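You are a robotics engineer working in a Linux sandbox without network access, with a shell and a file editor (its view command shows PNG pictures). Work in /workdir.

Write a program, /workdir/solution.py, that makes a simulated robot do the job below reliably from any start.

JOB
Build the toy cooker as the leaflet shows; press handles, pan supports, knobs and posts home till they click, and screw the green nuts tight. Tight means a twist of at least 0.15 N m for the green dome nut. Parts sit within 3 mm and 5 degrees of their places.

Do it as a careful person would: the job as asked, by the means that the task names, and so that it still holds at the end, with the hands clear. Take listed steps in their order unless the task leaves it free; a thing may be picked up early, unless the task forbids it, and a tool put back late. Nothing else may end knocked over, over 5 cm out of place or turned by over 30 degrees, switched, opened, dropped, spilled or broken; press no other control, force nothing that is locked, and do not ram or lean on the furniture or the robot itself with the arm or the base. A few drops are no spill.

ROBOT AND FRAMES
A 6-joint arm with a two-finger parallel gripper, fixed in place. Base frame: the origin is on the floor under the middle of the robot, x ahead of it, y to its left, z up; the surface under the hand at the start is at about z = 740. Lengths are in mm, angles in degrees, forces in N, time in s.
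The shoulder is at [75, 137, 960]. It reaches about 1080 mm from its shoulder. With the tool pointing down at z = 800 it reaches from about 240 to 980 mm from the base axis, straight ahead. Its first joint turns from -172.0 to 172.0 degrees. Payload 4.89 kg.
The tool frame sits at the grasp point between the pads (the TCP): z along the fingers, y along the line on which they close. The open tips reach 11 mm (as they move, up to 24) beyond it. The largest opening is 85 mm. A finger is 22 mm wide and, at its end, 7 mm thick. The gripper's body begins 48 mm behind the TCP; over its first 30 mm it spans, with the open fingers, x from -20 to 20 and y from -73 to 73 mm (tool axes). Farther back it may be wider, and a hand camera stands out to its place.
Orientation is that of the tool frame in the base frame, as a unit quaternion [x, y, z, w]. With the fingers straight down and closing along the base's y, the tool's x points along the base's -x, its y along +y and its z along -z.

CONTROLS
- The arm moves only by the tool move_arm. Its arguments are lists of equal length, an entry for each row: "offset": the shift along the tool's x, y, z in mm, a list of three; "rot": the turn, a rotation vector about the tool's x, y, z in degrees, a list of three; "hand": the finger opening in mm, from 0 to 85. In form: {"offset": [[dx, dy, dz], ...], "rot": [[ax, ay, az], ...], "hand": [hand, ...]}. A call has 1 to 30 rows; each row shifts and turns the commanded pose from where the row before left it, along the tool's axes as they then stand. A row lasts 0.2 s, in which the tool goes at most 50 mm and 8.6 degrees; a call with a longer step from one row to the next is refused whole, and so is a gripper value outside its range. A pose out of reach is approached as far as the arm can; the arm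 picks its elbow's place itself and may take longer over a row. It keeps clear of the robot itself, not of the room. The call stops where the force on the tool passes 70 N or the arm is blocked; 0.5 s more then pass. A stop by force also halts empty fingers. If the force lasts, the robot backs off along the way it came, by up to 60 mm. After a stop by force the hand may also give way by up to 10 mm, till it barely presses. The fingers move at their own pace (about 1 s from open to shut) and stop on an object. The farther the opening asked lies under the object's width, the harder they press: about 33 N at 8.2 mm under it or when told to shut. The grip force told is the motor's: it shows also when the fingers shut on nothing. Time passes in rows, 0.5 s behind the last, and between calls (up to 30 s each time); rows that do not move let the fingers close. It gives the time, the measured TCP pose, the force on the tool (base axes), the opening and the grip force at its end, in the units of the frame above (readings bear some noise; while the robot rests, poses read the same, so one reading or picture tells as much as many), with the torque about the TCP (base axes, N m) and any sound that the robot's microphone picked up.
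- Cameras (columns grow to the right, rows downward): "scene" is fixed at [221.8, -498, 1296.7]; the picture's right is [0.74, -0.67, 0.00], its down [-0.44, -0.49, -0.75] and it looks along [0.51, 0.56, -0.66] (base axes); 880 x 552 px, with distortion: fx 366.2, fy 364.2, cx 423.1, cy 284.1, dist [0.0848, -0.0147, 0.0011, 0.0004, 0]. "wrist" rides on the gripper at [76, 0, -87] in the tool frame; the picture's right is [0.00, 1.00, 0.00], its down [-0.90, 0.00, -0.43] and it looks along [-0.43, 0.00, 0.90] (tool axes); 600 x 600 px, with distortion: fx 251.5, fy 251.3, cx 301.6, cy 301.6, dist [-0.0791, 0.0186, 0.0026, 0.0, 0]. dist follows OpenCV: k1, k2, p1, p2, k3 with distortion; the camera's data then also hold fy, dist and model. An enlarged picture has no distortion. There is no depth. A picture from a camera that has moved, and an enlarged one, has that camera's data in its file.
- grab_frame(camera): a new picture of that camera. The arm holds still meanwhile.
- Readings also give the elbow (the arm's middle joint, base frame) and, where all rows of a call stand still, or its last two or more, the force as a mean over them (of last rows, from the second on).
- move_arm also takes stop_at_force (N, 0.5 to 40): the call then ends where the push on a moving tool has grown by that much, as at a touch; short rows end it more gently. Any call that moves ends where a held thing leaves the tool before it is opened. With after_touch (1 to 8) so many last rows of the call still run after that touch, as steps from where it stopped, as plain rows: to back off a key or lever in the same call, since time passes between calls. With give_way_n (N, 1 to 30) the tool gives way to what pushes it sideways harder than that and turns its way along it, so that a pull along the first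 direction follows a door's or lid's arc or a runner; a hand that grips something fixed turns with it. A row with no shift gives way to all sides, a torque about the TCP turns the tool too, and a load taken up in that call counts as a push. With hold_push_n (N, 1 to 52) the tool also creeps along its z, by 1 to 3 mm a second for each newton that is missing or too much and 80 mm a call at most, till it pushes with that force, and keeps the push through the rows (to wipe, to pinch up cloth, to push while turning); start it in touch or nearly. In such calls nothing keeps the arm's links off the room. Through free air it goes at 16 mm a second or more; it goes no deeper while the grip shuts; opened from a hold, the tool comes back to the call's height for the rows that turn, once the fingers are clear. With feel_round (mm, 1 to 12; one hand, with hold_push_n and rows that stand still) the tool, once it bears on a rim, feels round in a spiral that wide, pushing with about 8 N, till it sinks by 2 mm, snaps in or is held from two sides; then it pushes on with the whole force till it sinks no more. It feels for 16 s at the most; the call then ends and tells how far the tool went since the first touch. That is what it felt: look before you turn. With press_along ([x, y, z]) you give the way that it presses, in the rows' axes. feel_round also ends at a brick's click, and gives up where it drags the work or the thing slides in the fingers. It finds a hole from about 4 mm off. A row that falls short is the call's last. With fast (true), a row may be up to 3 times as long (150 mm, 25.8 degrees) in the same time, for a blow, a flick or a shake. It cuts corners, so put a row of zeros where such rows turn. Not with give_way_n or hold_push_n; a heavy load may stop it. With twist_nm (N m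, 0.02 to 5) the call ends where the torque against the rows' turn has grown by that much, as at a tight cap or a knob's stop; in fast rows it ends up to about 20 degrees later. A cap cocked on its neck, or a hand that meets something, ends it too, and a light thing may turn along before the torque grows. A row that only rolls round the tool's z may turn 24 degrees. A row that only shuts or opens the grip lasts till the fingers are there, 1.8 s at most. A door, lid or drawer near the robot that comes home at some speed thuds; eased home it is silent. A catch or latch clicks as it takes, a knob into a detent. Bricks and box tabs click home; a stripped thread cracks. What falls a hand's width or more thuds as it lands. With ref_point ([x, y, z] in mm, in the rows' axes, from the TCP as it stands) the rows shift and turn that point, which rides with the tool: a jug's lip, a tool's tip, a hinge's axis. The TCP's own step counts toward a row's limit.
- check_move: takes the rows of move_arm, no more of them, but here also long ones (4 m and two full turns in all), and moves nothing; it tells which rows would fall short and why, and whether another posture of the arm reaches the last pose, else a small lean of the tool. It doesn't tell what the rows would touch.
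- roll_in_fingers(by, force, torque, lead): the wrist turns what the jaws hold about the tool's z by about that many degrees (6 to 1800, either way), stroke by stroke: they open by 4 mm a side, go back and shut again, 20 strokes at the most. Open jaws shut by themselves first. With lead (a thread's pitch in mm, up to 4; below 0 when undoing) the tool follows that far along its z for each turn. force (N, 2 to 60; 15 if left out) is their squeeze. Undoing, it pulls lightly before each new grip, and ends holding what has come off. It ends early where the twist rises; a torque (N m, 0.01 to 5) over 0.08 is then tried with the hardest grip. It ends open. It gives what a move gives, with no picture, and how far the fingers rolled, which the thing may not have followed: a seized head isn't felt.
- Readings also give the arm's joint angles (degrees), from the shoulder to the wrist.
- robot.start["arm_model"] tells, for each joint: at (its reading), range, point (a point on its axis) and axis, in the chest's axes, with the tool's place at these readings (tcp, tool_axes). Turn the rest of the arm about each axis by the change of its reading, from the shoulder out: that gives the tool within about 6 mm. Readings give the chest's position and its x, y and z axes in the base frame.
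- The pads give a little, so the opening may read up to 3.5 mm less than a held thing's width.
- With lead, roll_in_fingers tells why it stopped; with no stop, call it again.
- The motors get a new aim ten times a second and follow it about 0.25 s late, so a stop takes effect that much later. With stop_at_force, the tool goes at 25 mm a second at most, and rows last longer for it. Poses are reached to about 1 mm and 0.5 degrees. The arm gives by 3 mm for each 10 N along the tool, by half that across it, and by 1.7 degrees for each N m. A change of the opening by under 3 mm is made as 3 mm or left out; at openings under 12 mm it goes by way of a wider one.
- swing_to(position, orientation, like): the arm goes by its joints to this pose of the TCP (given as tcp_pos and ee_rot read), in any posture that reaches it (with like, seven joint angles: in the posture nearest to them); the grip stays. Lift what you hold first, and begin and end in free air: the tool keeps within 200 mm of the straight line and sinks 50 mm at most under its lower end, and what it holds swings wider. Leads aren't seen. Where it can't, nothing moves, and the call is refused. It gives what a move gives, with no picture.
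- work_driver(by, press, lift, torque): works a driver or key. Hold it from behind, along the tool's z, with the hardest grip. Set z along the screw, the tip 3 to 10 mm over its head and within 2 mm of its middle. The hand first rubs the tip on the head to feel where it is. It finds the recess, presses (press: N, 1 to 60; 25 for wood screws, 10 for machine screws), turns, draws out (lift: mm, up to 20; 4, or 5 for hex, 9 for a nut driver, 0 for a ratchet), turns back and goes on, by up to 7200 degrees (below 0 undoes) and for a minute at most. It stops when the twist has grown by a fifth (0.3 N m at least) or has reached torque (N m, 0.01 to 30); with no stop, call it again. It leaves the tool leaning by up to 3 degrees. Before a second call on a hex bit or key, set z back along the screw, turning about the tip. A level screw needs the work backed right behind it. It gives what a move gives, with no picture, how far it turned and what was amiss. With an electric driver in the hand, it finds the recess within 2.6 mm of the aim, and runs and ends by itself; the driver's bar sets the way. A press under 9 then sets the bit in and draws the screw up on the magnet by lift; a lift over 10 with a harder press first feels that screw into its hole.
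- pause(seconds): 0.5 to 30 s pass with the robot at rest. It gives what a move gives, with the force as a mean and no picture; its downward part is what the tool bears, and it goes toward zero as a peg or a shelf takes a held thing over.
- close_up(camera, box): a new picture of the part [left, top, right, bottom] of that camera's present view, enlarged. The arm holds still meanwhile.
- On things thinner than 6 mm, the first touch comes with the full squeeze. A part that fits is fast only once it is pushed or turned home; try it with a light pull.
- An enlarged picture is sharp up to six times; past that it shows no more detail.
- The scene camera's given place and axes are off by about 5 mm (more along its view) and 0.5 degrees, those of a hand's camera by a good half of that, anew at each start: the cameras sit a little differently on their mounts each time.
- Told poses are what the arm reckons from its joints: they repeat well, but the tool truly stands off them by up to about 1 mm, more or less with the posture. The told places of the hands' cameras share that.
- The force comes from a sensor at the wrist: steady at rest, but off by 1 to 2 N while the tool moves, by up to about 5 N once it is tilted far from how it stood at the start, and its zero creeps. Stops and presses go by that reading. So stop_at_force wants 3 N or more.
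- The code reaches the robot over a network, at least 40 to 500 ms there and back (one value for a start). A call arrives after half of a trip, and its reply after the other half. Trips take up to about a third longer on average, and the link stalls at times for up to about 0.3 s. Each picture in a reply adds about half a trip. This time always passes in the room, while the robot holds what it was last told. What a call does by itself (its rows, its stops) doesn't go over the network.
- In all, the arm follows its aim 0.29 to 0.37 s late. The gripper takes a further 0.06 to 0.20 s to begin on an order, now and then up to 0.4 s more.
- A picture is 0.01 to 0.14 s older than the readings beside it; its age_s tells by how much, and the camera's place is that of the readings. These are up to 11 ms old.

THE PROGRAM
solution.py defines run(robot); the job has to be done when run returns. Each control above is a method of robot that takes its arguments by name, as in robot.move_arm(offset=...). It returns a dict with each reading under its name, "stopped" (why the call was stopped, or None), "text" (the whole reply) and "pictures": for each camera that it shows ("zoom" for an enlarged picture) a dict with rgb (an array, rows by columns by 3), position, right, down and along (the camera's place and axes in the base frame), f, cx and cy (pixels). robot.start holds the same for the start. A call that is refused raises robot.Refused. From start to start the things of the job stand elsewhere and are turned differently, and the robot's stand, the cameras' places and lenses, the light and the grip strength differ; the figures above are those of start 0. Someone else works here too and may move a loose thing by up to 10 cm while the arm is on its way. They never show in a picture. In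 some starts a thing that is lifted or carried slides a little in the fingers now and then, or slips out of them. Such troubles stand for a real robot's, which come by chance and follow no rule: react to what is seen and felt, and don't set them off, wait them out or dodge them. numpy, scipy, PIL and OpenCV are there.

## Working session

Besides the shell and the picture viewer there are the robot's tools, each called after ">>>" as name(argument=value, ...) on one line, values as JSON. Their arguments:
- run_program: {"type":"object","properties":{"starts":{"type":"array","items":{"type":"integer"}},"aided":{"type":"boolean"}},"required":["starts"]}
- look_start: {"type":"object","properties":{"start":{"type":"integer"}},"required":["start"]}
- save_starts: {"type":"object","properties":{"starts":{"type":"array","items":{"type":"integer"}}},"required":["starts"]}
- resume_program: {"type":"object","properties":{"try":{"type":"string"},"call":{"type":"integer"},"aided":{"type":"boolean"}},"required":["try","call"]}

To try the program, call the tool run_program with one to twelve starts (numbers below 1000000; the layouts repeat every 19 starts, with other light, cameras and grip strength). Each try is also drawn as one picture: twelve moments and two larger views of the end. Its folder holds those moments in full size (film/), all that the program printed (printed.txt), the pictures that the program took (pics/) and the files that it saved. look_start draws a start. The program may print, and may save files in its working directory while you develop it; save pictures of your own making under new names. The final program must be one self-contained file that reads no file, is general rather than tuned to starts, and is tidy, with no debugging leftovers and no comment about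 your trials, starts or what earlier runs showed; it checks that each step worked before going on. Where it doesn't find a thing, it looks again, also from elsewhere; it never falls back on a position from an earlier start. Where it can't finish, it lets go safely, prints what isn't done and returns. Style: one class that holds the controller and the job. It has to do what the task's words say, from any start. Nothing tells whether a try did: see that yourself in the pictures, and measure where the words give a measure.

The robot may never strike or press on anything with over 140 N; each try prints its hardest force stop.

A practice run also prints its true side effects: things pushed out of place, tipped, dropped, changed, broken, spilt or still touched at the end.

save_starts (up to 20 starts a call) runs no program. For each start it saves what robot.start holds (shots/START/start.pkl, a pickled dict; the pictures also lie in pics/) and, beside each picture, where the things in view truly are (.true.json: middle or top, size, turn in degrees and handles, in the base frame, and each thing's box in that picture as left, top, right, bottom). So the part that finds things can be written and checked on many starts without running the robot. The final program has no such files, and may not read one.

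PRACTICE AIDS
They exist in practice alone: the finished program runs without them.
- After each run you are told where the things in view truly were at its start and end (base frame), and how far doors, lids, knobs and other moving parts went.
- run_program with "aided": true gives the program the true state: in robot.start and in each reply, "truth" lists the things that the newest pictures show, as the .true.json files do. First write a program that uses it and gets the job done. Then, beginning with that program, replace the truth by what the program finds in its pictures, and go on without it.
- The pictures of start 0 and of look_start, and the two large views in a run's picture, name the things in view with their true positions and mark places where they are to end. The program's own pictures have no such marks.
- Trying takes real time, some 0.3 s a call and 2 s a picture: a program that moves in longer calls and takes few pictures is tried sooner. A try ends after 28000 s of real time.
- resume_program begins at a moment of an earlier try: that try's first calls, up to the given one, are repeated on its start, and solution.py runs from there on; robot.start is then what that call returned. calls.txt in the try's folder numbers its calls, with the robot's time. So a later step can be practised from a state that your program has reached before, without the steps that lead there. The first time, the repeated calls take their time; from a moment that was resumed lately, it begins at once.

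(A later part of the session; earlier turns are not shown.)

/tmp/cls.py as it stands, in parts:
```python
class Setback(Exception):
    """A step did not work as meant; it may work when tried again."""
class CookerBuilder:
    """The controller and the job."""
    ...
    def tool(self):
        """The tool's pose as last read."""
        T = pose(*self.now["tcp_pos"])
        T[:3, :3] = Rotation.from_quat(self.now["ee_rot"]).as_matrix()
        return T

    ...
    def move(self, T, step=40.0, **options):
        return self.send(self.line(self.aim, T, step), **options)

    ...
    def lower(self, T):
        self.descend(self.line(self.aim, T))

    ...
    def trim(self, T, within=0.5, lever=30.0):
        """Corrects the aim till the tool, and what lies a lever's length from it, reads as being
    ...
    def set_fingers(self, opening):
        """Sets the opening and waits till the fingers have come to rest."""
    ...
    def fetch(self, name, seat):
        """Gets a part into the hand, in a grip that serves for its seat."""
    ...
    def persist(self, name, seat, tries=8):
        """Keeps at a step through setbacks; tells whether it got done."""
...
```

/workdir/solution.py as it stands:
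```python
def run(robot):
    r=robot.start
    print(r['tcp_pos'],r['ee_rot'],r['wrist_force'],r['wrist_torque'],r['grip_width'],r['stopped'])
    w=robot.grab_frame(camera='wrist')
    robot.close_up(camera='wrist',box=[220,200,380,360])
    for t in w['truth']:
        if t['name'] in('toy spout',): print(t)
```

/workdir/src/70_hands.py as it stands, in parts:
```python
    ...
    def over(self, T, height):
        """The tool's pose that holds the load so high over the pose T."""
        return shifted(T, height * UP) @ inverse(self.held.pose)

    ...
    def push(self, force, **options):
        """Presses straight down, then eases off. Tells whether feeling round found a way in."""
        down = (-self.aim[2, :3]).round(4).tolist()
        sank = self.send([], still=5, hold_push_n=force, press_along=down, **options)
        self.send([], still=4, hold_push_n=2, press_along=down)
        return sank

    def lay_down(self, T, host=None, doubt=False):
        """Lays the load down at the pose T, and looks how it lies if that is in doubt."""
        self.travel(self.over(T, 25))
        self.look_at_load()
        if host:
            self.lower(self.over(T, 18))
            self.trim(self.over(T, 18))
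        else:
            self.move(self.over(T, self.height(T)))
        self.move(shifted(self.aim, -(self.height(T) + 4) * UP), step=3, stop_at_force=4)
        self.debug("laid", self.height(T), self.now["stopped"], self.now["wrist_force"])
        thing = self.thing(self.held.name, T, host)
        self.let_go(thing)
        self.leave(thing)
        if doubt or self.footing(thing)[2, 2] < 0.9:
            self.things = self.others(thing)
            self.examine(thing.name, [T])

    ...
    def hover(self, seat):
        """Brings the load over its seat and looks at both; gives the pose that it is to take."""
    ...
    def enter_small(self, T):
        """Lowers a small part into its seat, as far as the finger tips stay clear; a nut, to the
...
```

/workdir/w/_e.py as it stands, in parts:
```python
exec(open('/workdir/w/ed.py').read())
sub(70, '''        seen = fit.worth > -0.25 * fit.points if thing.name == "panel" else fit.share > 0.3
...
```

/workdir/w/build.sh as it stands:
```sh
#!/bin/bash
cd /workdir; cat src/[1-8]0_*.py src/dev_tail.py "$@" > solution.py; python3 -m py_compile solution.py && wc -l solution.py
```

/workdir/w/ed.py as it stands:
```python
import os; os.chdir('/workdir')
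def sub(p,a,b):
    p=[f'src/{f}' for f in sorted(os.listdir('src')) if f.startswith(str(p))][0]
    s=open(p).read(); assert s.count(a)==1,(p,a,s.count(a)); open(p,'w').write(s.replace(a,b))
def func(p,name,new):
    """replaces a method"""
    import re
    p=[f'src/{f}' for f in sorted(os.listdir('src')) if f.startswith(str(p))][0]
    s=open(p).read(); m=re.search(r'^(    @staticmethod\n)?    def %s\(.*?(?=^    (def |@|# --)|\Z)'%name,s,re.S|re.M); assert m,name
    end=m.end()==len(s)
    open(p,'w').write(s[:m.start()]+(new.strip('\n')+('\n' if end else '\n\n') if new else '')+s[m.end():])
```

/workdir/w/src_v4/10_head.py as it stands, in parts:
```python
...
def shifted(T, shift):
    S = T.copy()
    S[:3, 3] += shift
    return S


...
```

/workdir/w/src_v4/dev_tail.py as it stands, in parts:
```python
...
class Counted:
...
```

>>> resume_program(try="046_start152", call=74, aided=true)

```text
start 152: the program ran to its end; ended at 182 s after 2 calls; force stops 0; side effects: tc tap is still touched; picture: runs/050_start152/film.png
truly, at the start (base frame, mm): toy cooker body middle [676.0, -77.0, 779.0], turned -170.0 degrees; toy sink middle [742.0, 265.0, 756.0], turned -180.0 degrees; toy spout middle [518.0, -406.0, 748.0], turned -18.0 degrees; toy hob ring middle [527.0, 235.0, 745.0], turned -129.0 degrees; toy hob ring middle [874.0, 402.0, 745.0], turned 128.0 degrees; tiled back panel middle [604.0, -285.0, 788.0], turned -8.0 degrees; blue top rail middle [713.0, 104.0, 745.0], turned 8.0 degrees; red tap handle middle [583.0, -537.0, 749.0], turned 152.0 degrees; blue tap handle middle [704.0, 177.0, 749.0], turned 171.0 degrees; toy pan support middle [674.0, -479.0, 746.0], turned -21.0 degrees; toy cooker knob middle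 [827.0, 324.0, 749.0], turned 18.0 degrees; grooved post middle [597.0, -334.0, 807.0], turned -98.0 degrees; green dome nut middle [608.0, -425.0, 752.0], turned -90.0 degrees; toy pan support middle [771.0, -544.0, 746.0], turned -129.0 degrees; toy cooker knob middle [529.0, 319.0, 749.0], turned -115.0 degrees; grooved post middle [508.0, -321.0, 807.0], turned -98.0 degrees
truly, at the end (base frame, mm): toy cooker body middle [676.0, -77.0, 779.0], turned -170.0 degrees; toy sink middle [753.0, -28.0, 798.0], turned -170.0 degrees; toy spout middle [760.0, -72.0, 822.0], turned -170.0 degrees; toy hob ring middle [527.0, 235.0, 745.0], turned -129.0 degrees; toy hob ring middle [874.0, 402.0, 745.0], turned 128.0 degrees; tiled back panel middle [604.0, -285.0, 788.0], turned -8.0 degrees; blue top rail middle [713.0, 104.0, 745.0], turned 8.0 degrees; red tap handle middle [583.0, -537.0, 749.0], turned 152.0 degrees; blue tap handle middle [704.0, 177.0, 749.0], turned 171.0 degrees; toy pan support middle [674.0, -479.0, 746.0], turned -21.0 degrees; toy cooker knob middle [827.0, 324.0, 749.0], turned 18.0 degrees; grooved post middle [597.0, -334.0, 807.0], turned -98.0 degrees; green dome nut middle [608.0, -425.0, 752.0], turned -90.0 degrees; toy pan support middle [771.0, -544.0, 746.0], turned -129.0 degrees; toy cooker knob middle [529.0, 319.0, 749.0], turned -115.0 degrees; grooved post middle [508.0, -321.0, 807.0], turned -98.0 degrees
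[778.4, -86.3, 830.4] [0.951, 0.012, -0.309, 0.02] [8.8, -0.8, 11.7] [0.0, -0.01, -0.02] 18.7 None
{'name': 'toy spout', 'centre': [760.0, -72.0, 822.0], 'size': [22.0, 53.0, 75.0], 'yaw': -170.0, 'tilt': 3, 'foot_top_z': [783.0, 861.0]}
```

>>> resume_program(try="046_start152", call=75, aided=true)

```text
start 152: the program ran to its end; ended at 184 s after 2 calls; force stops 0; side effects: tc tap is still touched; picture: runs/051_start152/film.png
truly, at the start (base frame, mm): toy cooker body middle [676.0, -77.0, 779.0], turned -170.0 degrees; toy sink middle [742.0, 265.0, 756.0], turned -180.0 degrees; toy spout middle [518.0, -406.0, 748.0], turned -18.0 degrees; toy hob ring middle [527.0, 235.0, 745.0], turned -129.0 degrees; toy hob ring middle [874.0, 402.0, 745.0], turned 128.0 degrees; tiled back panel middle [604.0, -285.0, 788.0], turned -8.0 degrees; blue top rail middle [713.0, 104.0, 745.0], turned 8.0 degrees; red tap handle middle [583.0, -537.0, 749.0], turned 152.0 degrees; blue tap handle middle [704.0, 177.0, 749.0], turned 171.0 degrees; toy pan support middle [674.0, -479.0, 746.0], turned -21.0 degrees; toy cooker knob middle [827.0, 324.0, 749.0], turned 18.0 degrees; grooved post middle [597.0, -334.0, 807.0], turned -98.0 degrees; green dome nut middle [608.0, -425.0, 752.0], turned -90.0 degrees; toy pan support middle [771.0, -544.0, 746.0], turned -129.0 degrees; toy cooker knob middle [529.0, 319.0, 749.0], turned -115.0 degrees; grooved post middle [508.0, -321.0, 807.0], turned -98.0 degrees
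truly, at the end (base frame, mm): toy cooker body middle [676.0, -77.0, 779.0], turned -170.0 degrees; toy sink middle [753.0, -28.0, 798.0], turned -170.0 degrees; toy spout middle [760.0, -72.0, 822.0], turned -170.0 degrees; toy hob ring middle [527.0, 235.0, 745.0], turned -129.0 degrees; toy hob ring middle [874.0, 402.0, 745.0], turned 128.0 degrees; tiled back panel middle [604.0, -285.0, 788.0], turned -8.0 degrees; blue top rail middle [713.0, 104.0, 745.0], turned 8.0 degrees; red tap handle middle [583.0, -537.0, 749.0], turned 152.0 degrees; blue tap handle middle [704.0, 177.0, 749.0], turned 171.0 degrees; toy pan support middle [674.0, -479.0, 746.0], turned -21.0 degrees; toy cooker knob middle [827.0, 324.0, 749.0], turned 18.0 degrees; grooved post middle [597.0, -334.0, 807.0], turned -98.0 degrees; green dome nut middle [608.0, -425.0, 752.0], turned -90.0 degrees; toy pan support middle [771.0, -544.0, 746.0], turned -129.0 degrees; toy cooker knob middle [529.0, 319.0, 749.0], turned -115.0 degrees; grooved post middle [508.0, -321.0, 807.0], turned -98.0 degrees
[778.2, -86.1, 830.5] [0.951, 0.013, -0.307, 0.02] [9.5, -0.8, 2.5] [-0.1, -0.26, 0.0] 18.7 None
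{'name': 'toy spout', 'centre': [760.0, -72.0, 822.0], 'size': [22.0, 53.0, 75.0], 'yaw': -170.0, 'tilt': 4, 'foot_top_z': [783.0, 861.0]}
```

>>> resume_program(try="046_start152", call=76, aided=true)

```text
start 152: the program ran to its end; ended at 186 s after 2 calls; force stops 0; side effects: none; picture: runs/052_start152/film.png
truly, at the start (base frame, mm): toy cooker body middle [676.0, -77.0, 779.0], turned -170.0 degrees; toy sink middle [742.0, 265.0, 756.0], turned -180.0 degrees; toy spout middle [518.0, -406.0, 748.0], turned -18.0 degrees; toy hob ring middle [527.0, 235.0, 745.0], turned -129.0 degrees; toy hob ring middle [874.0, 402.0, 745.0], turned 128.0 degrees; tiled back panel middle [604.0, -285.0, 788.0], turned -8.0 degrees; blue top rail middle [713.0, 104.0, 745.0], turned 8.0 degrees; red tap handle middle [583.0, -537.0, 749.0], turned 152.0 degrees; blue tap handle middle [704.0, 177.0, 749.0], turned 171.0 degrees; toy pan support middle [674.0, -479.0, 746.0], turned -21.0 degrees; toy cooker knob middle [827.0, 324.0, 749.0], turned 18.0 degrees; grooved post middle [597.0, -334.0, 807.0], turned -98.0 degrees; green dome nut middle [608.0, -425.0, 752.0], turned -90.0 degrees; toy pan support middle [771.0, -544.0, 746.0], turned -129.0 degrees; toy cooker knob middle [529.0, 319.0, 749.0], turned -115.0 degrees; grooved post middle [508.0, -321.0, 807.0], turned -98.0 degrees
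truly, at the end (base frame, mm): toy cooker body middle [676.0, -77.0, 779.0], turned -170.0 degrees; toy sink middle [753.0, -28.0, 798.0], turned -170.0 degrees; toy spout middle [740.0, -69.0, 804.0], turned -174.0 degrees; toy hob ring middle [527.0, 235.0, 745.0], turned -129.0 degrees; toy hob ring middle [874.0, 402.0, 745.0], turned 128.0 degrees; tiled back panel middle [604.0, -285.0, 788.0], turned -8.0 degrees; blue top rail middle [713.0, 104.0, 745.0], turned 8.0 degrees; red tap handle middle [583.0, -537.0, 749.0], turned 152.0 degrees; blue tap handle middle [704.0, 177.0, 749.0], turned 171.0 degrees; toy pan support middle [674.0, -479.0, 746.0], turned -21.0 degrees; toy cooker knob middle [827.0, 324.0, 749.0], turned 18.0 degrees; grooved post middle [597.0, -334.0, 807.0], turned -98.0 degrees; green dome nut middle [608.0, -425.0, 752.0], turned -90.0 degrees; toy pan support middle [771.0, -544.0, 746.0], turned -129.0 degrees; toy cooker knob middle [529.0, 319.0, 749.0], turned -115.0 degrees; grooved post middle [508.0, -321.0, 807.0], turned -98.0 degrees
[778.3, -86.0, 830.5] [0.951, 0.012, -0.307, 0.02] [0.6, 0.6, 1.8] [-0.03, -0.04, 0.02] 32.3 None
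{'name': 'toy spout', 'centre': [740.0, -69.0, 804.0], 'size': [22.0, 53.0, 75.0], 'yaw': -174.0, 'tilt': 75, 'foot_top_z': [767.0, 841.0]}
```

```bash
cd /workdir
cat > w/t_side.py <<'E'
import re,glob,sys,numpy as np,collections
by=collections.defaultdict(list)
for run in sorted(sum((glob.glob('runs/'+p) for p in sys.argv[1:]),[])):
    try: L=open(run+'/log.txt').read().split('\n')
    except: continue
    name=None
    for i,l in enumerate(L):
        m=re.match(r'\[\d+ \d+\] grip (.*?) lean',l)
        if m: name=m.group(1); felt=False
        m=re.match(r'\[(\d+) \d+\] (above|felt|pressed) off \[(.*?)\] F (\[.*?\]) M (\[.*?\])',l)
        if not m or not name: continue
        F,M=np.array(eval(m.group(4))),np.array(eval(m.group(5)))
        if m.group(2)=='above': F0,M0=F,M
        elif m.group(2)=='felt': felt=True
        else:
            f,t=np.hypot(*(F-F0)[:2]),np.linalg.norm(M-M0); nxt=[x for x in L[i+1:i+4] if 'SETBACK' in x]
            by[name].append((f,t,felt))
            if name=='spout' and (f>3.5 or nxt): print(run,m.group(1),'side %.1f torque %.2f'%(f,t),'felt' if felt else '',nxt[0][-40:] if nxt else '')
for n,v in by.items():
    v=np.array(v); print(n,len(v),'side pct',np.percentile(v[:,0],[50,75,90,100]).round(1),'torque',np.percentile(v[:,1],[50,90,100]).round(2),'felt',int(v[:,2].sum()),'side when felt',v[v[:,2]>0,0].mean().round(1) if v[:,2].any() else '')
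E
python3 w/t_side.py '01[6-9]_*' '02*' '03*' '047_*'; sed -n 48,75p runs/046_start149/calls.txt | awk '{printf "%s %s %s; ", $1,$2,substr($4,1,6)}'; ls runs/046_start149/pics | grep "^0[5-9].*png" | tr '\n' ' '; grep -A16 "===== spout" runs/047_start149/log.txt | cut -c1-170
```

```text
runs/019_start42 77 side 8.1 torque 0.12 felt 
runs/020_start70 116 side 5.8 torque 0.34 felt 
runs/021_start77 129 side 13.8 torque 0.41 felt 
runs/025_start88 128 side 11.4 torque 0.37 felt 
runs/029_start106 122 side 11.4 torque 0.22 felt 
runs/030_start113 101 side 2.3 torque 0.08  BACK the spout does not sit as it should
runs/033_start126 100 side 5.0 torque 0.13 felt 
runs/033_start132 103 side 12.2 torque 0.16 felt 
sink 96 side pct [0.8 1.5 2.7 5. ] torque [0.11 0.25 0.53] felt 3 side when felt 2.2
spout 98 side pct [ 1.2  2.3  3.1 13.8] torque [0.13 0.26 0.41] felt 24 side when felt 4.0
red handle 93 side pct [1.5 3.3 4.4 5.8] torque [0.1  0.15 0.25] felt 1 side when felt 2.0
blue handle 96 side pct [1.3 3.2 3.7 7.9] torque [0.09 0.16 0.26] felt 0 side when felt 
ring 190 side pct [1.1 2.  2.4 3.2] torque [0.09 0.18 0.35] felt 0 side when felt 
support 190 side pct [2.6 3.6 4.2 6.6] torque [0.12 0.25 0.39] felt 0 side when felt 
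knob 191 side pct [2.2 3.6 4.1 5.4] torque [0.1  0.17 0.35] felt 0 side when felt 
post 177 side pct [1.5 2.7 3.5 6.5] torque [0.12 0.22 0.39] felt 7 side when felt 3.1
panel 88 side pct [1.  1.6 2.  3.5] torque [0.12 0.24 0.43] felt 0 side when felt 
rail 78 side pct [0.9 1.5 1.8 3.6] torque [0.1  0.17 0.28] felt 0 side when felt 
nut 161 side pct [0.9 2.3 3.2 5.5] torque [0.08 0.17 0.29] felt 9 side when felt 1.1
48 117.4 move_a; 49 124.4 move_a; 50 124.5 close_; 51 126.9 move_a; 52 130.3 move_a; 53 132.4 move_a; 54 133.6 move_a; 55 136.7 move_a; 56 138.5 move_a; 57 140.5 move_a; 58 142.3 move_a; 59 147.5 move_a; 60 147.7 grab_f; 61 151.2 move_a; 62 151.3 grab_f; 63 154.8 move_a; 64 154.9 grab_f; 65 157.6 move_a; 66 157.7 grab_f; 67 161.1 move_a; 68 161.2 grab_f; 69 164.7 move_a; 70 164.9 grab_f; 71 176.2 move_a; 72 177.9 move_a; 73 178.0 close_; 74 183.4 move_a; 75 183.5 close_; 050_zoom.png 051_wrist.png 060_zoom.png 066_zoom.png 078_wrist.png 081_wrist.png 083_wrist.png 085_wrist.png 088_wrist.png 090_wrist.png 094_zoom.png 096_zoom.png [45 102] ===== spout
[49 118] look spout [-2.94  1.61 -0.    0.    0.   -7.75] share 0.61 63 245
[53 127] grip spout lean 28 skew 12 off [ 0.74 -0.   -0.35] width 18.8 force 32.6 [0.8, 1.6, 2.0]
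[57 137] load spout [ 0.  -0.1 -1.2  1.  -1.2  1. ] 0.68 80 158
[57 137] load spout [ 0.1 -0.1 -1.2  1.  -1.4  1.1] 0.65 78 158
[57 137] load spout [ 0.1 -0.2 -0.1  0.3 -3.9  1.1] 0.59 77 179
[57 137] load spout [  0.7  -0.3   2.2  -1.1 -10.8   0.8] 0.73 84 156
[59 142] laid 2.348489517136386 stopped in row 11: the force on the tool changed by as much as was asked; the commanded pose now lies on the row's line, as far along as t
[64 149] look spout [-0.33  2.13 -0.    0.    0.    0.56] share 0.74 124 246
[68 158] grip spout lean 45 skew 0.0 off [-0.2  -0.   -0.19] width 18.8 force 35.6 [0.3, 2.0, -0.4]
[72 169] load spout [ 0.  -0.4 -0.2  0.   0.3  0.9] 0.84 122 164
[72 169] load spout [ 0.1 -0.4 -0.3  0.   0.6  0.9] 0.84 120 164
[72 169] load spout [ 3.4 -0.3 -1.2  0.1 -0.4  1.3] 0.8 96 154
[72 169] load spout [-2.4 -0.6 -0.6 -0.4 12.1  1. ] 0.75 97 189
[73 169] body [-0.59  0.53 -0.46  0.    0.   -0.14] share 0.84
[81 182] above off [-0.57 -0.43 18.84 -0.05  0.2   0.06] F [0.3, 2.1, -1.5] M [-0.16, -0.09, -0.25] w 18.8 clicks 0 
[82 184] down off [-0.61  0.39 15.44 -0.05  0.2   0.06] F [0.4, 1.6, -1.3] M [-0.17, -0.14, -0.28] w 18.8 clicks 0 stopped in row 4: the force on
```

```bash
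cd /workdir; cat > solution.py <<'E'
def run(robot):
    def show(tag,r):
        t=[t for t in robot.grab_frame(camera='wrist')['truth'] if t['name']=='toy spout']
        print(tag,r['tcp_pos'],r['ee_rot'],r['wrist_force'],r['wrist_torque'],r['grip_width'],r['stopped'],[(x['centre'],x['yaw'],x['tilt']) for x in t])
    def still(n,hand,**k): return robot.move_arm(offset=[[0,0,0]]*n,rot=[[0,0,0]]*n,hand=[hand]*n,**k)
    show('start',robot.start)
    for i in range(2): r=still(8,8.6,give_way_n=1); show('give',r)
    print(r['text'][:500])
    show('open',still(5,32.6))
E
```

```text
(no output)
```

>>> resume_program(try="046_start152", call=75, aided=true)

```text
start 152: the program ran to its end; ended at 191 s after 7 calls; force stops 0; side effects: none; picture: runs/053_start152/film.png
truly, at the start (base frame, mm): toy cooker body middle [676.0, -77.0, 779.0], turned -170.0 degrees; toy sink middle [742.0, 265.0, 756.0], turned -180.0 degrees; toy spout middle [518.0, -406.0, 748.0], turned -18.0 degrees; toy hob ring middle [527.0, 235.0, 745.0], turned -129.0 degrees; toy hob ring middle [874.0, 402.0, 745.0], turned 128.0 degrees; tiled back panel middle [604.0, -285.0, 788.0], turned -8.0 degrees; blue top rail middle [713.0, 104.0, 745.0], turned 8.0 degrees; red tap handle middle [583.0, -537.0, 749.0], turned 152.0 degrees; blue tap handle middle [704.0, 177.0, 749.0], turned 171.0 degrees; toy pan support middle [674.0, -479.0, 746.0], turned -21.0 degrees; toy cooker knob middle [827.0, 324.0, 749.0], turned 18.0 degrees; grooved post middle [597.0, -334.0, 807.0], turned -98.0 degrees; green dome nut middle [608.0, -425.0, 752.0], turned -90.0 degrees; toy pan support middle [771.0, -544.0, 746.0], turned -129.0 degrees; toy cooker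 knob middle [529.0, 319.0, 749.0], turned -115.0 degrees; grooved post middle [508.0, -321.0, 807.0], turned -98.0 degrees
truly, at the end (base frame, mm): toy cooker body middle [676.0, -77.0, 779.0], turned -170.0 degrees; toy sink middle [753.0, -28.0, 798.0], turned -170.0 degrees; toy spout middle [761.0, -72.0, 822.0], turned -170.0 degrees; toy hob ring middle [527.0, 235.0, 745.0], turned -129.0 degrees; toy hob ring middle [874.0, 402.0, 745.0], turned 128.0 degrees; tiled back panel middle [604.0, -285.0, 788.0], turned -8.0 degrees; blue top rail middle [713.0, 104.0, 745.0], turned 8.0 degrees; red tap handle middle [583.0, -537.0, 749.0], turned 152.0 degrees; blue tap handle middle [704.0, 177.0, 749.0], turned 171.0 degrees; toy pan support middle [674.0, -479.0, 746.0], turned -21.0 degrees; toy cooker knob middle [827.0, 324.0, 749.0], turned 18.0 degrees; grooved post middle [597.0, -334.0, 807.0], turned -98.0 degrees; green dome nut middle [608.0, -425.0, 752.0], turned -90.0 degrees; toy pan support middle [771.0, -544.0, 746.0], turned -129.0 degrees; toy cooker knob middle [529.0, 319.0, 749.0], turned -115.0 degrees; grooved post middle [508.0, -321.0, 807.0], turned -98.0 degrees
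start [778.2, -86.1, 830.5] [0.951, 0.013, -0.307, 0.02] [9.5, -0.8, 2.5] [-0.1, -0.26, 0.0] 18.7 None [([760.0, -72.0, 822.0], -170.0, 4)]
give [778.2, -86.0, 830.5] [0.951, 0.012, -0.307, 0.02] [9.4, -0.5, 2.2] [-0.07, -0.2, 0.0] 18.7 None [([760.0, -72.0, 822.0], -170.0, 4)]
give [778.2, -85.9, 830.5] [0.951, 0.012, -0.307, 0.02] [9.5, -0.6, 2.6] [-0.04, -0.21, -0.03] 18.7 None [([759.0, -72.0, 822.0], -170.0, 4)]
time: 188.5
tcp_pos: [778.2, -85.9, 830.5]
ee_rot: [0.951, 0.012, -0.307, 0.02]
wrist_force: [9.5, -0.6, 2.6]
mean force: [9.54, -0.59, 2.35]
wrist_torque: [-0.04, -0.21, -0.03]
grip_width: 18.7
gripper_force: 35.6
joint angles: [-13.9, 64.2, 0.0, 34.9, 64.6, 100.6, 167.9]
elbow: [432.9, -84.9, 1145.1]
joints allow a turn about the tool's z of: [0.0, -340.0]
chest position: [-0.0, -0.1, 960.0]
chest axes: [[1.0, 0.0, -0.0002], [0.0, 1.0, 0.0], [0.0002, 0.0, 1.0]]
open [778.2, -85.9, 830.5] [0.951, 0.012, -0.308, 0.02] [0.8, 0.1, 1.8] [0.0, -0.02, -0.02] 32.3 None [([761.0, -72.0, 822.0], -170.0, 0)]
```

```bash
cd /workdir; cat > solution.py <<'E'
def run(robot):
    r=robot.start
    print(r['text'][:600])
    w=robot.grab_frame(camera='wrist'); robot.close_up(camera='wrist',box=[200,200,400,400])
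    print([t for t in w['truth'] if t['name']=='toy spout'])
E
```

```text
(no output)
```

>>> resume_program(try="046_start149", call=55, aided=true)

```text
start 149: the program ran to its end; ended at 137 s after 2 calls; force stops 0; side effects: tc tap is still touched; picture: runs/054_start149/film.png
truly, at the start (base frame, mm): toy cooker body middle [753.0, 16.0, 779.0], turned 12.0 degrees; toy sink middle [887.0, 337.0, 756.0], turned -113.0 degrees; toy spout middle [1058.0, -238.0, 748.0], turned -117.0 degrees; toy hob ring middle [621.0, 446.0, 745.0], turned -161.0 degrees; toy hob ring middle [716.0, 294.0, 745.0], turned 6.0 degrees; tiled back panel middle [813.0, -184.0, 788.0], turned -5.0 degrees; blue top rail middle [712.0, 209.0, 745.0], turned -173.0 degrees; red tap handle middle [887.0, -335.0, 749.0], turned 37.0 degrees; blue tap handle middle [940.0, 427.0, 749.0], turned 37.0 degrees; toy pan support middle [815.0, -352.0, 746.0], turned 93.0 degrees; toy cooker knob middle [571.0, 348.0, 749.0], turned -80.0 degrees; grooved post middle [809.0, -234.0, 807.0], turned -95.0 degrees; green dome nut middle [847.0, -541.0, 752.0], turned -119.0 degrees; toy pan support middle [689.0, -362.0, 746.0], turned 176.0 degrees; toy cooker knob middle [625.0, 324.0, 749.0], turned 129.0 degrees; grooved post middle [720.0, -227.0, 807.0], turned -95.0 degrees
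truly, at the end (base frame, mm): toy cooker body middle [753.0, 16.0, 779.0], turned 12.0 degrees; toy sink middle [677.0, -35.0, 798.0], turned -168.0 degrees; toy spout middle [1056.0, -237.0, 779.0], turned -129.0 degrees; toy hob ring middle [621.0, 446.0, 745.0], turned -161.0 degrees; toy hob ring middle [716.0, 294.0, 745.0], turned 6.0 degrees; tiled back panel middle [813.0, -184.0, 788.0], turned -5.0 degrees; blue top rail middle [712.0, 209.0, 745.0], turned -173.0 degrees; red tap handle middle [887.0, -335.0, 749.0], turned 37.0 degrees; toy cooker knob middle [571.0, 348.0, 749.0], turned -80.0 degrees; grooved post middle [809.0, -234.0, 807.0], turned -95.0 degrees; toy cooker knob middle [625.0, 324.0, 749.0], turned 129.0 degrees; grooved post middle [720.0, -227.0, 807.0], turned -95.0 degrees; green dome nut middle [606.0, -142.0, 752.0], turned 158.0 degrees; parts block middle [811.0, -209.0, 750.0], turned -95.0 degrees; leaflet middle [1107.0, 35.0, 873.0], turned -90.0 degrees
time: 136.7
tcp_pos: [1044.6, -254.7, 800.5]
ee_rot: [0.871, -0.416, 0.261, 0.006]
wrist_force: [0.7, 1.4, -1.8]
mean force: [0.46, 1.26, -1.57]
wrist_torque: [-0.23, -0.03, -0.15]
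grip_width: 18.8
gripper_force: 33.1
joint angles: [-21.4, 79.4, 0.0, 22.1, 131.5, 92.7, -151.1]
elbow: [451.1, -145.8, 1038.1]
joints allow a turn about the tool's z of: [320.0, -20.0]
chest position: [0.3, 0.1, 960.0]
chest axes: [[1.0, 0.0, 0.0], [0.0, 1.0, 0.0], [0.0, 0.0, 1.0]]
[{'name': 'toy spout', 'centre': [1056.0, -237.0, 779.0], 'size': [22.0, 53.0, 75.0], 'yaw': -129.0, 'tilt': 91, 'foot_top_z': [764.0, 793.0]}]
```

```bash
cd /workdir; cp -r src w/src_v5; python3 - <<'E'
exec(open('/workdir/w/ed.py').read())
sub(70,'''    def lay_down(self, T, host=None''','''    def ease(self, free):
        """Gives way till the seat hardly pushes the load sideways. free is the force that the wrist
        reads with the load in the air."""
        for _ in range(6):
            aside = np.subtract(self.now["wrist_force"], free) * [1, 1, 0]
            if np.linalg.norm(aside) < 2:
                break
            self.move(shifted(self.aim, 0.13 * aside))

    def lay_down(self, T, host=None''')
E
cat > src/dev_rel.py <<'E'

def run(robot):
    b = CookerBuilder(Counted(robot)); out = []; rng = np.random.default_rng(int(abs(robot.start["tcp_pos"][0]) * 10))
    b.persist(*STEPS[0]); seat = STEPS[1][1]
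    def truth():
        ts = [t for t in robot.grab_frame(camera="wrist")["truth"] if t["name"] == "toy spout"]
        return ts and (np.array(ts[0]["centre"]), ts[0]["yaw"], ts[0]["tilt"])
    try:
        b.fetch("spout", seat); T = b.hover(seat); free = b.now["wrist_force"]
        above = b.over(T, 19); b.lower(above); b.trim(above); first = truth()
        pickle.dump((first, T, b.tool(), b.held.pose, b.held.hold.lean, [t for t in robot.grab_frame(camera="wrist")["truth"] if "body" in t["name"]]), open("first.pkl", "wb"))
        if not b.enter_small(T): raise Setback("not in")
        b.ease(free); held = b.held; b.held = None; b.set_fingers(held.hold.ajar); home = truth(); A = b.tool()
        for k in range(36):
            b.aim = b.tool(); b.move(A); b.trim(A); free = b.now["wrist_force"]
            b.set_fingers(held.hold.width - 10)
            mode = k % 2; a = rng.uniform(0, 6.283)
            b.move(shifted(b.aim, rng.uniform(2, 3.5) * np.array([np.cos(a), np.sin(a), 0])), step=1)
            b.push(10); F0 = np.subtract(b.now["wrist_force"], free)
            n = b.robot.n
            if mode: b.ease(free)
            F1 = np.subtract(b.now["wrist_force"], free); n = b.robot.n - n; before = truth()
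            b.set_fingers(held.hold.ajar); after = truth()
            jumped = bool(after) and (np.linalg.norm(after[0] - before[0]) > 5 or after[2] > 8)
            out.append((mode, F0, F1, n, before, after, jumped))
            if jumped: break
    except Setback as e:
        print(e)
    pickle.dump(out, open("rel.pkl", "wb"))
    print(len(out), out and out[-1][-1])
E
w/build.sh src/dev_rel.py
```

```text
2114 solution.py
```

>>> run_program(starts=[152,113,106,132,147,125,104,108], aided=true)

```text
start 152: the program ran to its end; ended at 859 s after 603 calls; force stops 0; side effects: none; picture: runs/055_start152/film.png
truly, at the start (base frame, mm): toy cooker body middle [676.0, -77.0, 779.0], turned -170.0 degrees; toy sink middle [742.0, 265.0, 756.0], turned -180.0 degrees; toy spout middle [518.0, -406.0, 748.0], turned -18.0 degrees; toy hob ring middle [527.0, 235.0, 745.0], turned -129.0 degrees; toy hob ring middle [874.0, 402.0, 745.0], turned 128.0 degrees; tiled back panel middle [604.0, -285.0, 788.0], turned -8.0 degrees; blue top rail middle [713.0, 104.0, 745.0], turned 8.0 degrees; red tap handle middle [583.0, -537.0, 749.0], turned 152.0 degrees; blue tap handle middle [704.0, 177.0, 749.0], turned 171.0 degrees; toy pan support middle [674.0, -479.0, 746.0], turned -21.0 degrees; toy cooker knob middle [827.0, 324.0, 749.0], turned 18.0 degrees; grooved post middle [597.0, -334.0, 807.0], turned -98.0 degrees; green dome nut middle [608.0, -425.0, 752.0], turned -90.0 degrees; toy pan support middle [771.0, -544.0, 746.0], turned -129.0 degrees; toy cooker knob middle [529.0, 319.0, 749.0], turned -115.0 degrees; grooved post middle [508.0, -321.0, 807.0], turned -98.0 degrees
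truly, at the end (base frame, mm): toy cooker body middle [676.0, -77.0, 779.0], turned -170.0 degrees; toy sink middle [754.0, -27.0, 798.0], turned -170.0 degrees; toy spout middle [761.0, -71.0, 822.0], turned -170.0 degrees; toy hob ring middle [527.0, 235.0, 745.0], turned -129.0 degrees; toy hob ring middle [874.0, 402.0, 745.0], turned 128.0 degrees; tiled back panel middle [604.0, -285.0, 788.0], turned -8.0 degrees; blue top rail middle [713.0, 104.0, 745.0], turned 8.0 degrees; red tap handle middle [583.0, -537.0, 749.0], turned 152.0 degrees; blue tap handle middle [704.0, 177.0, 749.0], turned 171.0 degrees; toy pan support middle [674.0, -479.0, 746.0], turned -21.0 degrees; toy cooker knob middle [827.0, 324.0, 749.0], turned 18.0 degrees; grooved post middle [597.0, -334.0, 807.0], turned -98.0 degrees; green dome nut middle [608.0, -425.0, 752.0], turned -90.0 degrees; toy pan support middle [771.0, -544.0, 746.0], turned -129.0 degrees; toy cooker knob middle [529.0, 319.0, 749.0], turned -115.0 degrees; grooved post middle [508.0, -321.0, 807.0], turned -98.0 degrees
36 False

start 113: the program ran to its end; ended at 304 s after 144 calls; force stops 0; side effects: tc tap is still touched; picture: runs/055_start113/film.png
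truly, at the start (base frame, mm): toy cooker body middle [666.0, -103.0, 779.0], turned -91.0 degrees; toy sink middle [794.0, 216.0, 756.0], turned 174.0 degrees; toy spout middle [908.0, -523.0, 748.0], turned 168.0 degrees; toy hob ring middle [568.0, 226.0, 745.0], turned -102.0 degrees; toy hob ring middle [991.0, 162.0, 745.0], turned 162.0 degrees; tiled back panel middle [714.0, -304.0, 788.0], turned 0.0 degrees; blue top rail middle [694.0, 110.0, 745.0], turned -7.0 degrees; red tap handle middle [869.0, -118.0, 749.0], turned -137.0 degrees; blue tap handle middle [914.0, 281.0, 749.0], turned 32.0 degrees; toy pan support middle [804.0, -472.0, 746.0], turned 84.0 degrees; toy cooker knob middle [706.0, 209.0, 749.0], turned 131.0 degrees; grooved post middle [714.0, -354.0, 807.0], turned -90.0 degrees; green dome nut middle [756.0, -656.0, 752.0], turned 56.0 degrees; toy pan support middle [624.0, -514.0, 746.0], turned -180.0 degrees; toy cooker knob middle [699.0, 279.0, 749.0], turned -97.0 degrees; grooved post middle [624.0, -354.0, 807.0], turned -90.0 degrees
truly, at the end (base frame, mm): toy cooker body middle [666.0, -103.0, 779.0], turned -91.0 degrees; toy sink middle [632.0, -17.0, 798.0], turned 88.0 degrees; toy spout middle [678.0, -23.0, 838.0], turned -89.0 degrees; toy hob ring middle [568.0, 226.0, 745.0], turned -102.0 degrees; toy hob ring middle [991.0, 162.0, 745.0], turned 162.0 degrees; tiled back panel middle [714.0, -304.0, 788.0], turned 0.0 degrees; blue top rail middle [694.0, 110.0, 745.0], turned -7.0 degrees; red tap handle middle [869.0, -118.0, 749.0], turned -137.0 degrees; blue tap handle middle [914.0, 281.0, 749.0], turned 32.0 degrees; toy pan support middle [804.0, -472.0, 746.0], turned 84.0 degrees; toy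 cooker knob middle [706.0, 209.0, 749.0], turned 131.0 degrees; grooved post middle [714.0, -354.0, 807.0], turned -90.0 degrees; green dome nut middle [756.0, -656.0, 752.0], turned 56.0 degrees; toy pan support middle [624.0, -514.0, 746.0], turned -180.0 degrees; toy cooker knob middle [699.0, 279.0, 749.0], turned -97.0 degrees; grooved post middle [624.0, -354.0, 807.0], turned -90.0 degrees
not in
0 []

start 106: the program ran to its end; ended at 1012 s after 596 calls; force stops 0; side effects: none; picture: runs/055_start106/film.png
truly, at the start (base frame, mm): toy cooker body middle [715.0, -18.0, 779.0], turned -89.0 degrees; toy sink middle [709.0, 511.0, 756.0], turned -48.0 degrees; toy spout middle [685.0, -517.0, 748.0], turned 51.0 degrees; toy hob ring middle [556.0, 11.0, 745.0], turned -62.0 degrees; toy hob ring middle [682.0, 366.0, 745.0], turned -10.0 degrees; tiled back panel middle [663.0, -221.0, 788.0], turned -7.0 degrees; blue top rail middle [779.0, 216.0, 745.0], turned 10.0 degrees; red tap handle middle [766.0, -349.0, 749.0], turned -151.0 degrees; blue tap handle middle [554.0, 381.0, 749.0], turned -154.0 degrees; toy pan support middle [884.0, -138.0, 746.0], turned -1.0 degrees; toy cooker knob middle [791.0, 301.0, 749.0], turned 176.0 degrees; grooved post middle [657.0, -271.0, 807.0], turned -97.0 degrees; green dome nut middle [968.0, -324.0, 752.0], turned -84.0 degrees; toy pan support middle [884.0, -244.0, 746.0], turned -96.0 degrees; toy cooker knob middle [799.0, 406.0, 749.0], turned -40.0 degrees; grooved post middle [568.0, -259.0, 807.0], turned -97.0 degrees
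truly, at the end (base frame, mm): toy cooker body middle [715.0, -18.0, 779.0], turned -89.0 degrees; toy sink middle [679.0, 67.0, 798.0], turned -89.0 degrees; toy spout middle [724.0, 67.0, 822.0], turned -89.0 degrees; toy hob ring middle [556.0, 11.0, 745.0], turned -62.0 degrees; toy hob ring middle [682.0, 366.0, 745.0], turned -10.0 degrees; tiled back panel middle [663.0, -221.0, 788.0], turned -7.0 degrees; blue top rail middle [779.0, 216.0, 745.0], turned 10.0 degrees; red tap handle middle [766.0, -349.0, 749.0], turned -151.0 degrees; blue tap handle middle [554.0, 381.0, 749.0], turned -154.0 degrees; toy pan support middle [884.0, -138.0, 746.0], turned -1.0 degrees; toy cooker knob middle [791.0, 301.0, 749.0], turned 176.0 degrees; grooved post middle [657.0, -271.0, 807.0], turned -97.0 degrees; green dome nut middle [968.0, -324.0, 752.0], turned -84.0 degrees; toy pan support middle [884.0, -244.0, 746.0], turned -96.0 degrees; toy cooker knob middle [799.0, 406.0, 749.0], turned -40.0 degrees; grooved post middle [568.0, -259.0, 807.0], turned -97.0 degrees
Setback at the sink: the sink is not where it was
36 False

start 132: the program ran to its end; ended at 1049 s after 574 calls; force stops 0; side effects: none; picture: runs/055_start132/film.png
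truly, at the start (base frame, mm): toy cooker body middle [666.0, -103.0, 779.0], turned -91.0 degrees; toy sink middle [794.0, 216.0, 756.0], turned 174.0 degrees; toy spout middle [908.0, -523.0, 748.0], turned 168.0 degrees; toy hob ring middle [568.0, 226.0, 745.0], turned -102.0 degrees; toy hob ring middle [991.0, 162.0, 745.0], turned 162.0 degrees; tiled back panel middle [714.0, -304.0, 788.0], turned 0.0 degrees; blue top rail middle [694.0, 110.0, 745.0], turned -7.0 degrees; red tap handle middle [869.0, -118.0, 749.0], turned -137.0 degrees; blue tap handle middle [914.0, 281.0, 749.0], turned 32.0 degrees; toy pan support middle [804.0, -472.0, 746.0], turned 84.0 degrees; toy cooker knob middle [706.0, 209.0, 749.0], turned 131.0 degrees; grooved post middle [714.0, -354.0, 807.0], turned -90.0 degrees; green dome nut middle [756.0, -656.0, 752.0], turned 56.0 degrees; toy pan support middle [624.0, -514.0, 746.0], turned -180.0 degrees; toy cooker knob middle [699.0, 279.0, 749.0], turned -97.0 degrees; grooved post middle [624.0, -354.0, 807.0], turned -90.0 degrees
truly, at the end (base frame, mm): toy cooker body middle [665.0, -102.0, 779.0], turned -90.0 degrees; toy sink middle [630.0, -17.0, 798.0], turned 89.0 degrees; toy spout middle [676.0, -17.0, 822.0], turned -90.0 degrees; toy hob ring middle [568.0, 226.0, 745.0], turned -102.0 degrees; toy hob ring middle [991.0, 162.0, 745.0], turned 162.0 degrees; tiled back panel middle [714.0, -304.0, 788.0], turned 0.0 degrees; blue top rail middle [694.0, 110.0, 745.0], turned -7.0 degrees; red tap handle middle [869.0, -118.0, 749.0], turned -137.0 degrees; blue tap handle middle [914.0, 281.0, 749.0], turned 32.0 degrees; toy pan support middle [804.0, -472.0, 746.0], turned 84.0 degrees; toy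 cooker knob middle [706.0, 209.0, 749.0], turned 131.0 degrees; grooved post middle [714.0, -354.0, 807.0], turned -90.0 degrees; green dome nut middle [756.0, -656.0, 752.0], turned 56.0 degrees; toy pan support middle [624.0, -514.0, 746.0], turned -180.0 degrees; toy cooker knob middle [699.0, 279.0, 749.0], turned -97.0 degrees; grooved post middle [624.0, -354.0, 807.0], turned -90.0 degrees
36 False

start 147: the program ran to its end; ended at 923 s after 542 calls; force stops 0; side effects: none; picture: runs/055_start147/film.png
truly, at the start (base frame, mm): toy cooker body middle [730.0, 60.0, 779.0], turned -87.0 degrees; toy sink middle [754.0, 354.0, 756.0], turned -4.0 degrees; toy spout middle [946.0, -306.0, 748.0], turned 78.0 degrees; toy hob ring middle [576.0, 540.0, 745.0], turned 173.0 degrees; toy hob ring middle [595.0, 345.0, 745.0], turned 35.0 degrees; tiled back panel middle [687.0, -147.0, 788.0], turned -5.0 degrees; blue top rail middle [688.0, 270.0, 745.0], turned 1.0 degrees; red tap handle middle [627.0, -267.0, 749.0], turned 44.0 degrees; blue tap handle middle [850.0, 378.0, 749.0], turned -169.0 degrees; toy pan support middle [699.0, -393.0, 746.0], turned -100.0 degrees; toy cooker knob middle [496.0, 249.0, 749.0], turned -109.0 degrees; grooved post middle [682.0, -197.0, 807.0], turned -95.0 degrees; green dome nut middle [708.0, -295.0, 752.0], turned -19.0 degrees; toy pan support middle [479.0, -176.0, 746.0], turned -156.0 degrees; toy cooker knob middle [496.0, 347.0, 749.0], turned -91.0 degrees; grooved post middle [592.0, -189.0, 807.0], turned -95.0 degrees
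truly, at the end (base frame, mm): toy cooker body middle [730.0, 60.0, 779.0], turned -87.0 degrees; toy sink middle [690.0, 143.0, 798.0], turned -87.0 degrees; toy spout middle [736.0, 145.0, 822.0], turned -87.0 degrees; toy hob ring middle [576.0, 540.0, 745.0], turned 173.0 degrees; toy hob ring middle [595.0, 345.0, 745.0], turned 35.0 degrees; tiled back panel middle [687.0, -147.0, 788.0], turned -5.0 degrees; blue top rail middle [688.0, 270.0, 745.0], turned 1.0 degrees; red tap handle middle [627.0, -267.0, 749.0], turned 44.0 degrees; toy pan support middle [699.0, -393.0, 746.0], turned -100.0 degrees; toy cooker knob middle [496.0, 249.0, 749.0], turned -109.0 degrees; grooved post middle [682.0, -197.0, 807.0], turned -95.0 degrees; green dome nut middle [708.0, -295.0, 752.0], turned -19.0 degrees; toy pan support middle [479.0, -176.0, 746.0], turned -156.0 degrees; toy cooker knob middle [496.0, 347.0, 749.0], turned -91.0 degrees; grooved post middle [592.0, -189.0, 807.0], turned -95.0 degrees; green dome nut middle [573.0, 5.0, 752.0], turned 22.0 degrees
36 False

start 125: the program ran to its end; ended at 961 s after 547 calls; force stops 0; side effects: none; picture: runs/055_start125/film.png
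truly, at the start (base frame, mm): toy cooker body middle [715.0, -18.0, 779.0], turned -89.0 degrees; toy sink middle [709.0, 511.0, 756.0], turned -48.0 degrees; toy spout middle [685.0, -517.0, 748.0], turned 51.0 degrees; toy hob ring middle [556.0, 11.0, 745.0], turned -62.0 degrees; toy hob ring middle [682.0, 366.0, 745.0], turned -10.0 degrees; tiled back panel middle [663.0, -221.0, 788.0], turned -7.0 degrees; blue top rail middle [779.0, 216.0, 745.0], turned 10.0 degrees; red tap handle middle [766.0, -349.0, 749.0], turned -151.0 degrees; blue tap handle middle [554.0, 381.0, 749.0], turned -154.0 degrees; toy pan support middle [884.0, -138.0, 746.0], turned -1.0 degrees; toy cooker knob middle [791.0, 301.0, 749.0], turned 176.0 degrees; grooved post middle [657.0, -271.0, 807.0], turned -97.0 degrees; green dome nut middle [968.0, -324.0, 752.0], turned -84.0 degrees; toy pan support middle [884.0, -244.0, 746.0], turned -96.0 degrees; toy cooker knob middle [799.0, 406.0, 749.0], turned -40.0 degrees; grooved post middle [568.0, -259.0, 807.0], turned -97.0 degrees
truly, at the end (base frame, mm): toy cooker body middle [715.0, -18.0, 779.0], turned -89.0 degrees; toy sink middle [678.0, 67.0, 798.0], turned -89.0 degrees; toy spout middle [724.0, 67.0, 822.0], turned -89.0 degrees; toy hob ring middle [556.0, 11.0, 745.0], turned -62.0 degrees; toy hob ring middle [682.0, 366.0, 745.0], turned -10.0 degrees; tiled back panel middle [663.0, -221.0, 788.0], turned -7.0 degrees; blue top rail middle [779.0, 216.0, 745.0], turned 10.0 degrees; red tap handle middle [766.0, -349.0, 749.0], turned -151.0 degrees; blue tap handle middle [554.0, 381.0, 749.0], turned -154.0 degrees; toy pan support middle [884.0, -138.0, 746.0], turned -1.0 degrees; grooved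 post middle [657.0, -271.0, 807.0], turned -97.0 degrees; green dome nut middle [968.0, -324.0, 752.0], turned -84.0 degrees; toy pan support middle [884.0, -244.0, 746.0], turned -96.0 degrees; grooved post middle [568.0, -259.0, 807.0], turned -97.0 degrees; green dome nut middle [698.0, -341.0, 752.0], turned 88.0 degrees; leaflet middle [1048.0, 68.0, 873.0], turned -90.0 degrees
36 False

start 104: the program ran to its end; ended at 866 s after 552 calls; force stops 0; side effects: none; picture: runs/055_start104/film.png
truly, at the start (base frame, mm): toy cooker body middle [765.0, 50.0, 779.0], turned -90.0 degrees; toy sink middle [803.0, 317.0, 756.0], turned 39.0 degrees; toy spout middle [590.0, -206.0, 748.0], turned -114.0 degrees; toy hob ring middle [636.0, 454.0, 745.0], turned 179.0 degrees; toy hob ring middle [929.0, 170.0, 745.0], turned 73.0 degrees; tiled back panel middle [775.0, -151.0, 788.0], turned 6.0 degrees; blue top rail middle [596.0, 154.0, 745.0], turned 101.0 degrees; red tap handle middle [710.0, -305.0, 749.0], turned 178.0 degrees; blue tap handle middle [719.0, 254.0, 749.0], turned -9.0 degrees; toy pan support middle [788.0, -378.0, 746.0], turned 176.0 degrees; toy cooker knob middle [886.0, 443.0, 749.0], turned 169.0 degrees; grooved post middle [779.0, -201.0, 807.0], turned -84.0 degrees; green dome nut middle [662.0, -282.0, 752.0], turned -47.0 degrees; toy pan support middle [950.0, -333.0, 746.0], turned -155.0 degrees; toy cooker knob middle [710.0, 405.0, 749.0], turned -80.0 degrees; grooved post middle [690.0, -210.0, 807.0], turned -84.0 degrees
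truly, at the end (base frame, mm): toy cooker body middle [765.0, 50.0, 779.0], turned -90.0 degrees; toy sink middle [729.0, 136.0, 798.0], turned 90.0 degrees; toy spout middle [775.0, 135.0, 822.0], turned -90.0 degrees; toy hob ring middle [636.0, 454.0, 745.0], turned 179.0 degrees; toy hob ring middle [929.0, 170.0, 745.0], turned 73.0 degrees; tiled back panel middle [775.0, -151.0, 788.0], turned 6.0 degrees; blue top rail middle [596.0, 154.0, 745.0], turned 101.0 degrees; blue tap handle middle [719.0, 254.0, 749.0], turned -9.0 degrees; toy cooker knob middle [886.0, 443.0, 749.0], turned 169.0 degrees; grooved post middle [779.0, -201.0, 807.0], turned -84.0 degrees; toy pan support middle [950.0, -333.0, 746.0], turned -155.0 degrees; toy cooker knob middle [710.0, 405.0, 749.0], turned -80.0 degrees; green dome nut middle [573.0, -75.0, 752.0], turned -150.0 degrees; leaflet middle [1096.0, 59.0, 873.0], turned -92.0 degrees; parts block middle [777.0, -176.0, 750.0], turned -84.0 degrees
36 False

start 108: the program ran to its end; ended at 953 s after 564 calls; force stops 0; side effects: none; picture: runs/055_start108/film.png
truly, at the start (base frame, mm): toy cooker body middle [560.0, -157.0, 779.0], turned 152.0 degrees; toy sink middle [670.0, 308.0, 756.0], turned -81.0 degrees; toy spout middle [741.0, -582.0, 748.0], turned 76.0 degrees; toy hob ring middle [707.0, 164.0, 745.0], turned 77.0 degrees; toy hob ring middle [886.0, 243.0, 745.0], turned 60.0 degrees; tiled back panel middle [605.0, -365.0, 788.0], turned 0.0 degrees; blue top rail middle [607.0, 71.0, 745.0], turned 1.0 degrees; red tap handle middle [568.0, -663.0, 749.0], turned 51.0 degrees; blue tap handle middle [588.0, 241.0, 749.0], turned 107.0 degrees; toy pan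 support middle [563.0, -545.0, 746.0], turned 47.0 degrees; toy cooker knob middle [638.0, 214.0, 749.0], turned 73.0 degrees; grooved post middle [605.0, -415.0, 807.0], turned -90.0 degrees; green dome nut middle [664.0, -489.0, 752.0], turned 47.0 degrees; toy pan support middle [852.0, -472.0, 746.0], turned -4.0 degrees; toy cooker knob middle [434.0, 223.0, 749.0], turned -63.0 degrees; grooved post middle [515.0, -415.0, 807.0], turned -90.0 degrees
truly, at the end (base frame, mm): toy cooker body middle [559.0, -157.0, 779.0], turned 152.0 degrees; toy sink middle [652.0, -166.0, 798.0], turned 152.0 degrees; toy spout middle [630.0, -206.0, 822.0], turned 152.0 degrees; toy hob ring middle [707.0, 164.0, 745.0], turned 77.0 degrees; tiled back panel middle [605.0, -365.0, 788.0], turned 0.0 degrees; blue top rail middle [607.0, 71.0, 745.0], turned 1.0 degrees; red tap handle middle [568.0, -663.0, 749.0], turned 51.0 degrees; blue tap handle middle [588.0, 241.0, 749.0], turned 107.0 degrees; toy pan support middle [563.0, -545.0, 746.0], turned 47.0 degrees; toy cooker knob middle [638.0, 214.0, 749.0], turned 73.0 degrees; grooved post middle [605.0, -415.0, 807.0], turned -90.0 degrees; green dome nut middle [664.0, -489.0, 752.0], turned 47.0 degrees; toy pan support middle [852.0, -472.0, 746.0], turned -4.0 degrees; toy cooker knob middle [434.0, 223.0, 749.0], turned -63.0 degrees; grooved post middle [515.0, -415.0, 807.0], turned -90.0 degrees; green dome nut middle [666.0, -639.0, 752.0], turned -32.0 degrees
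36 False
```

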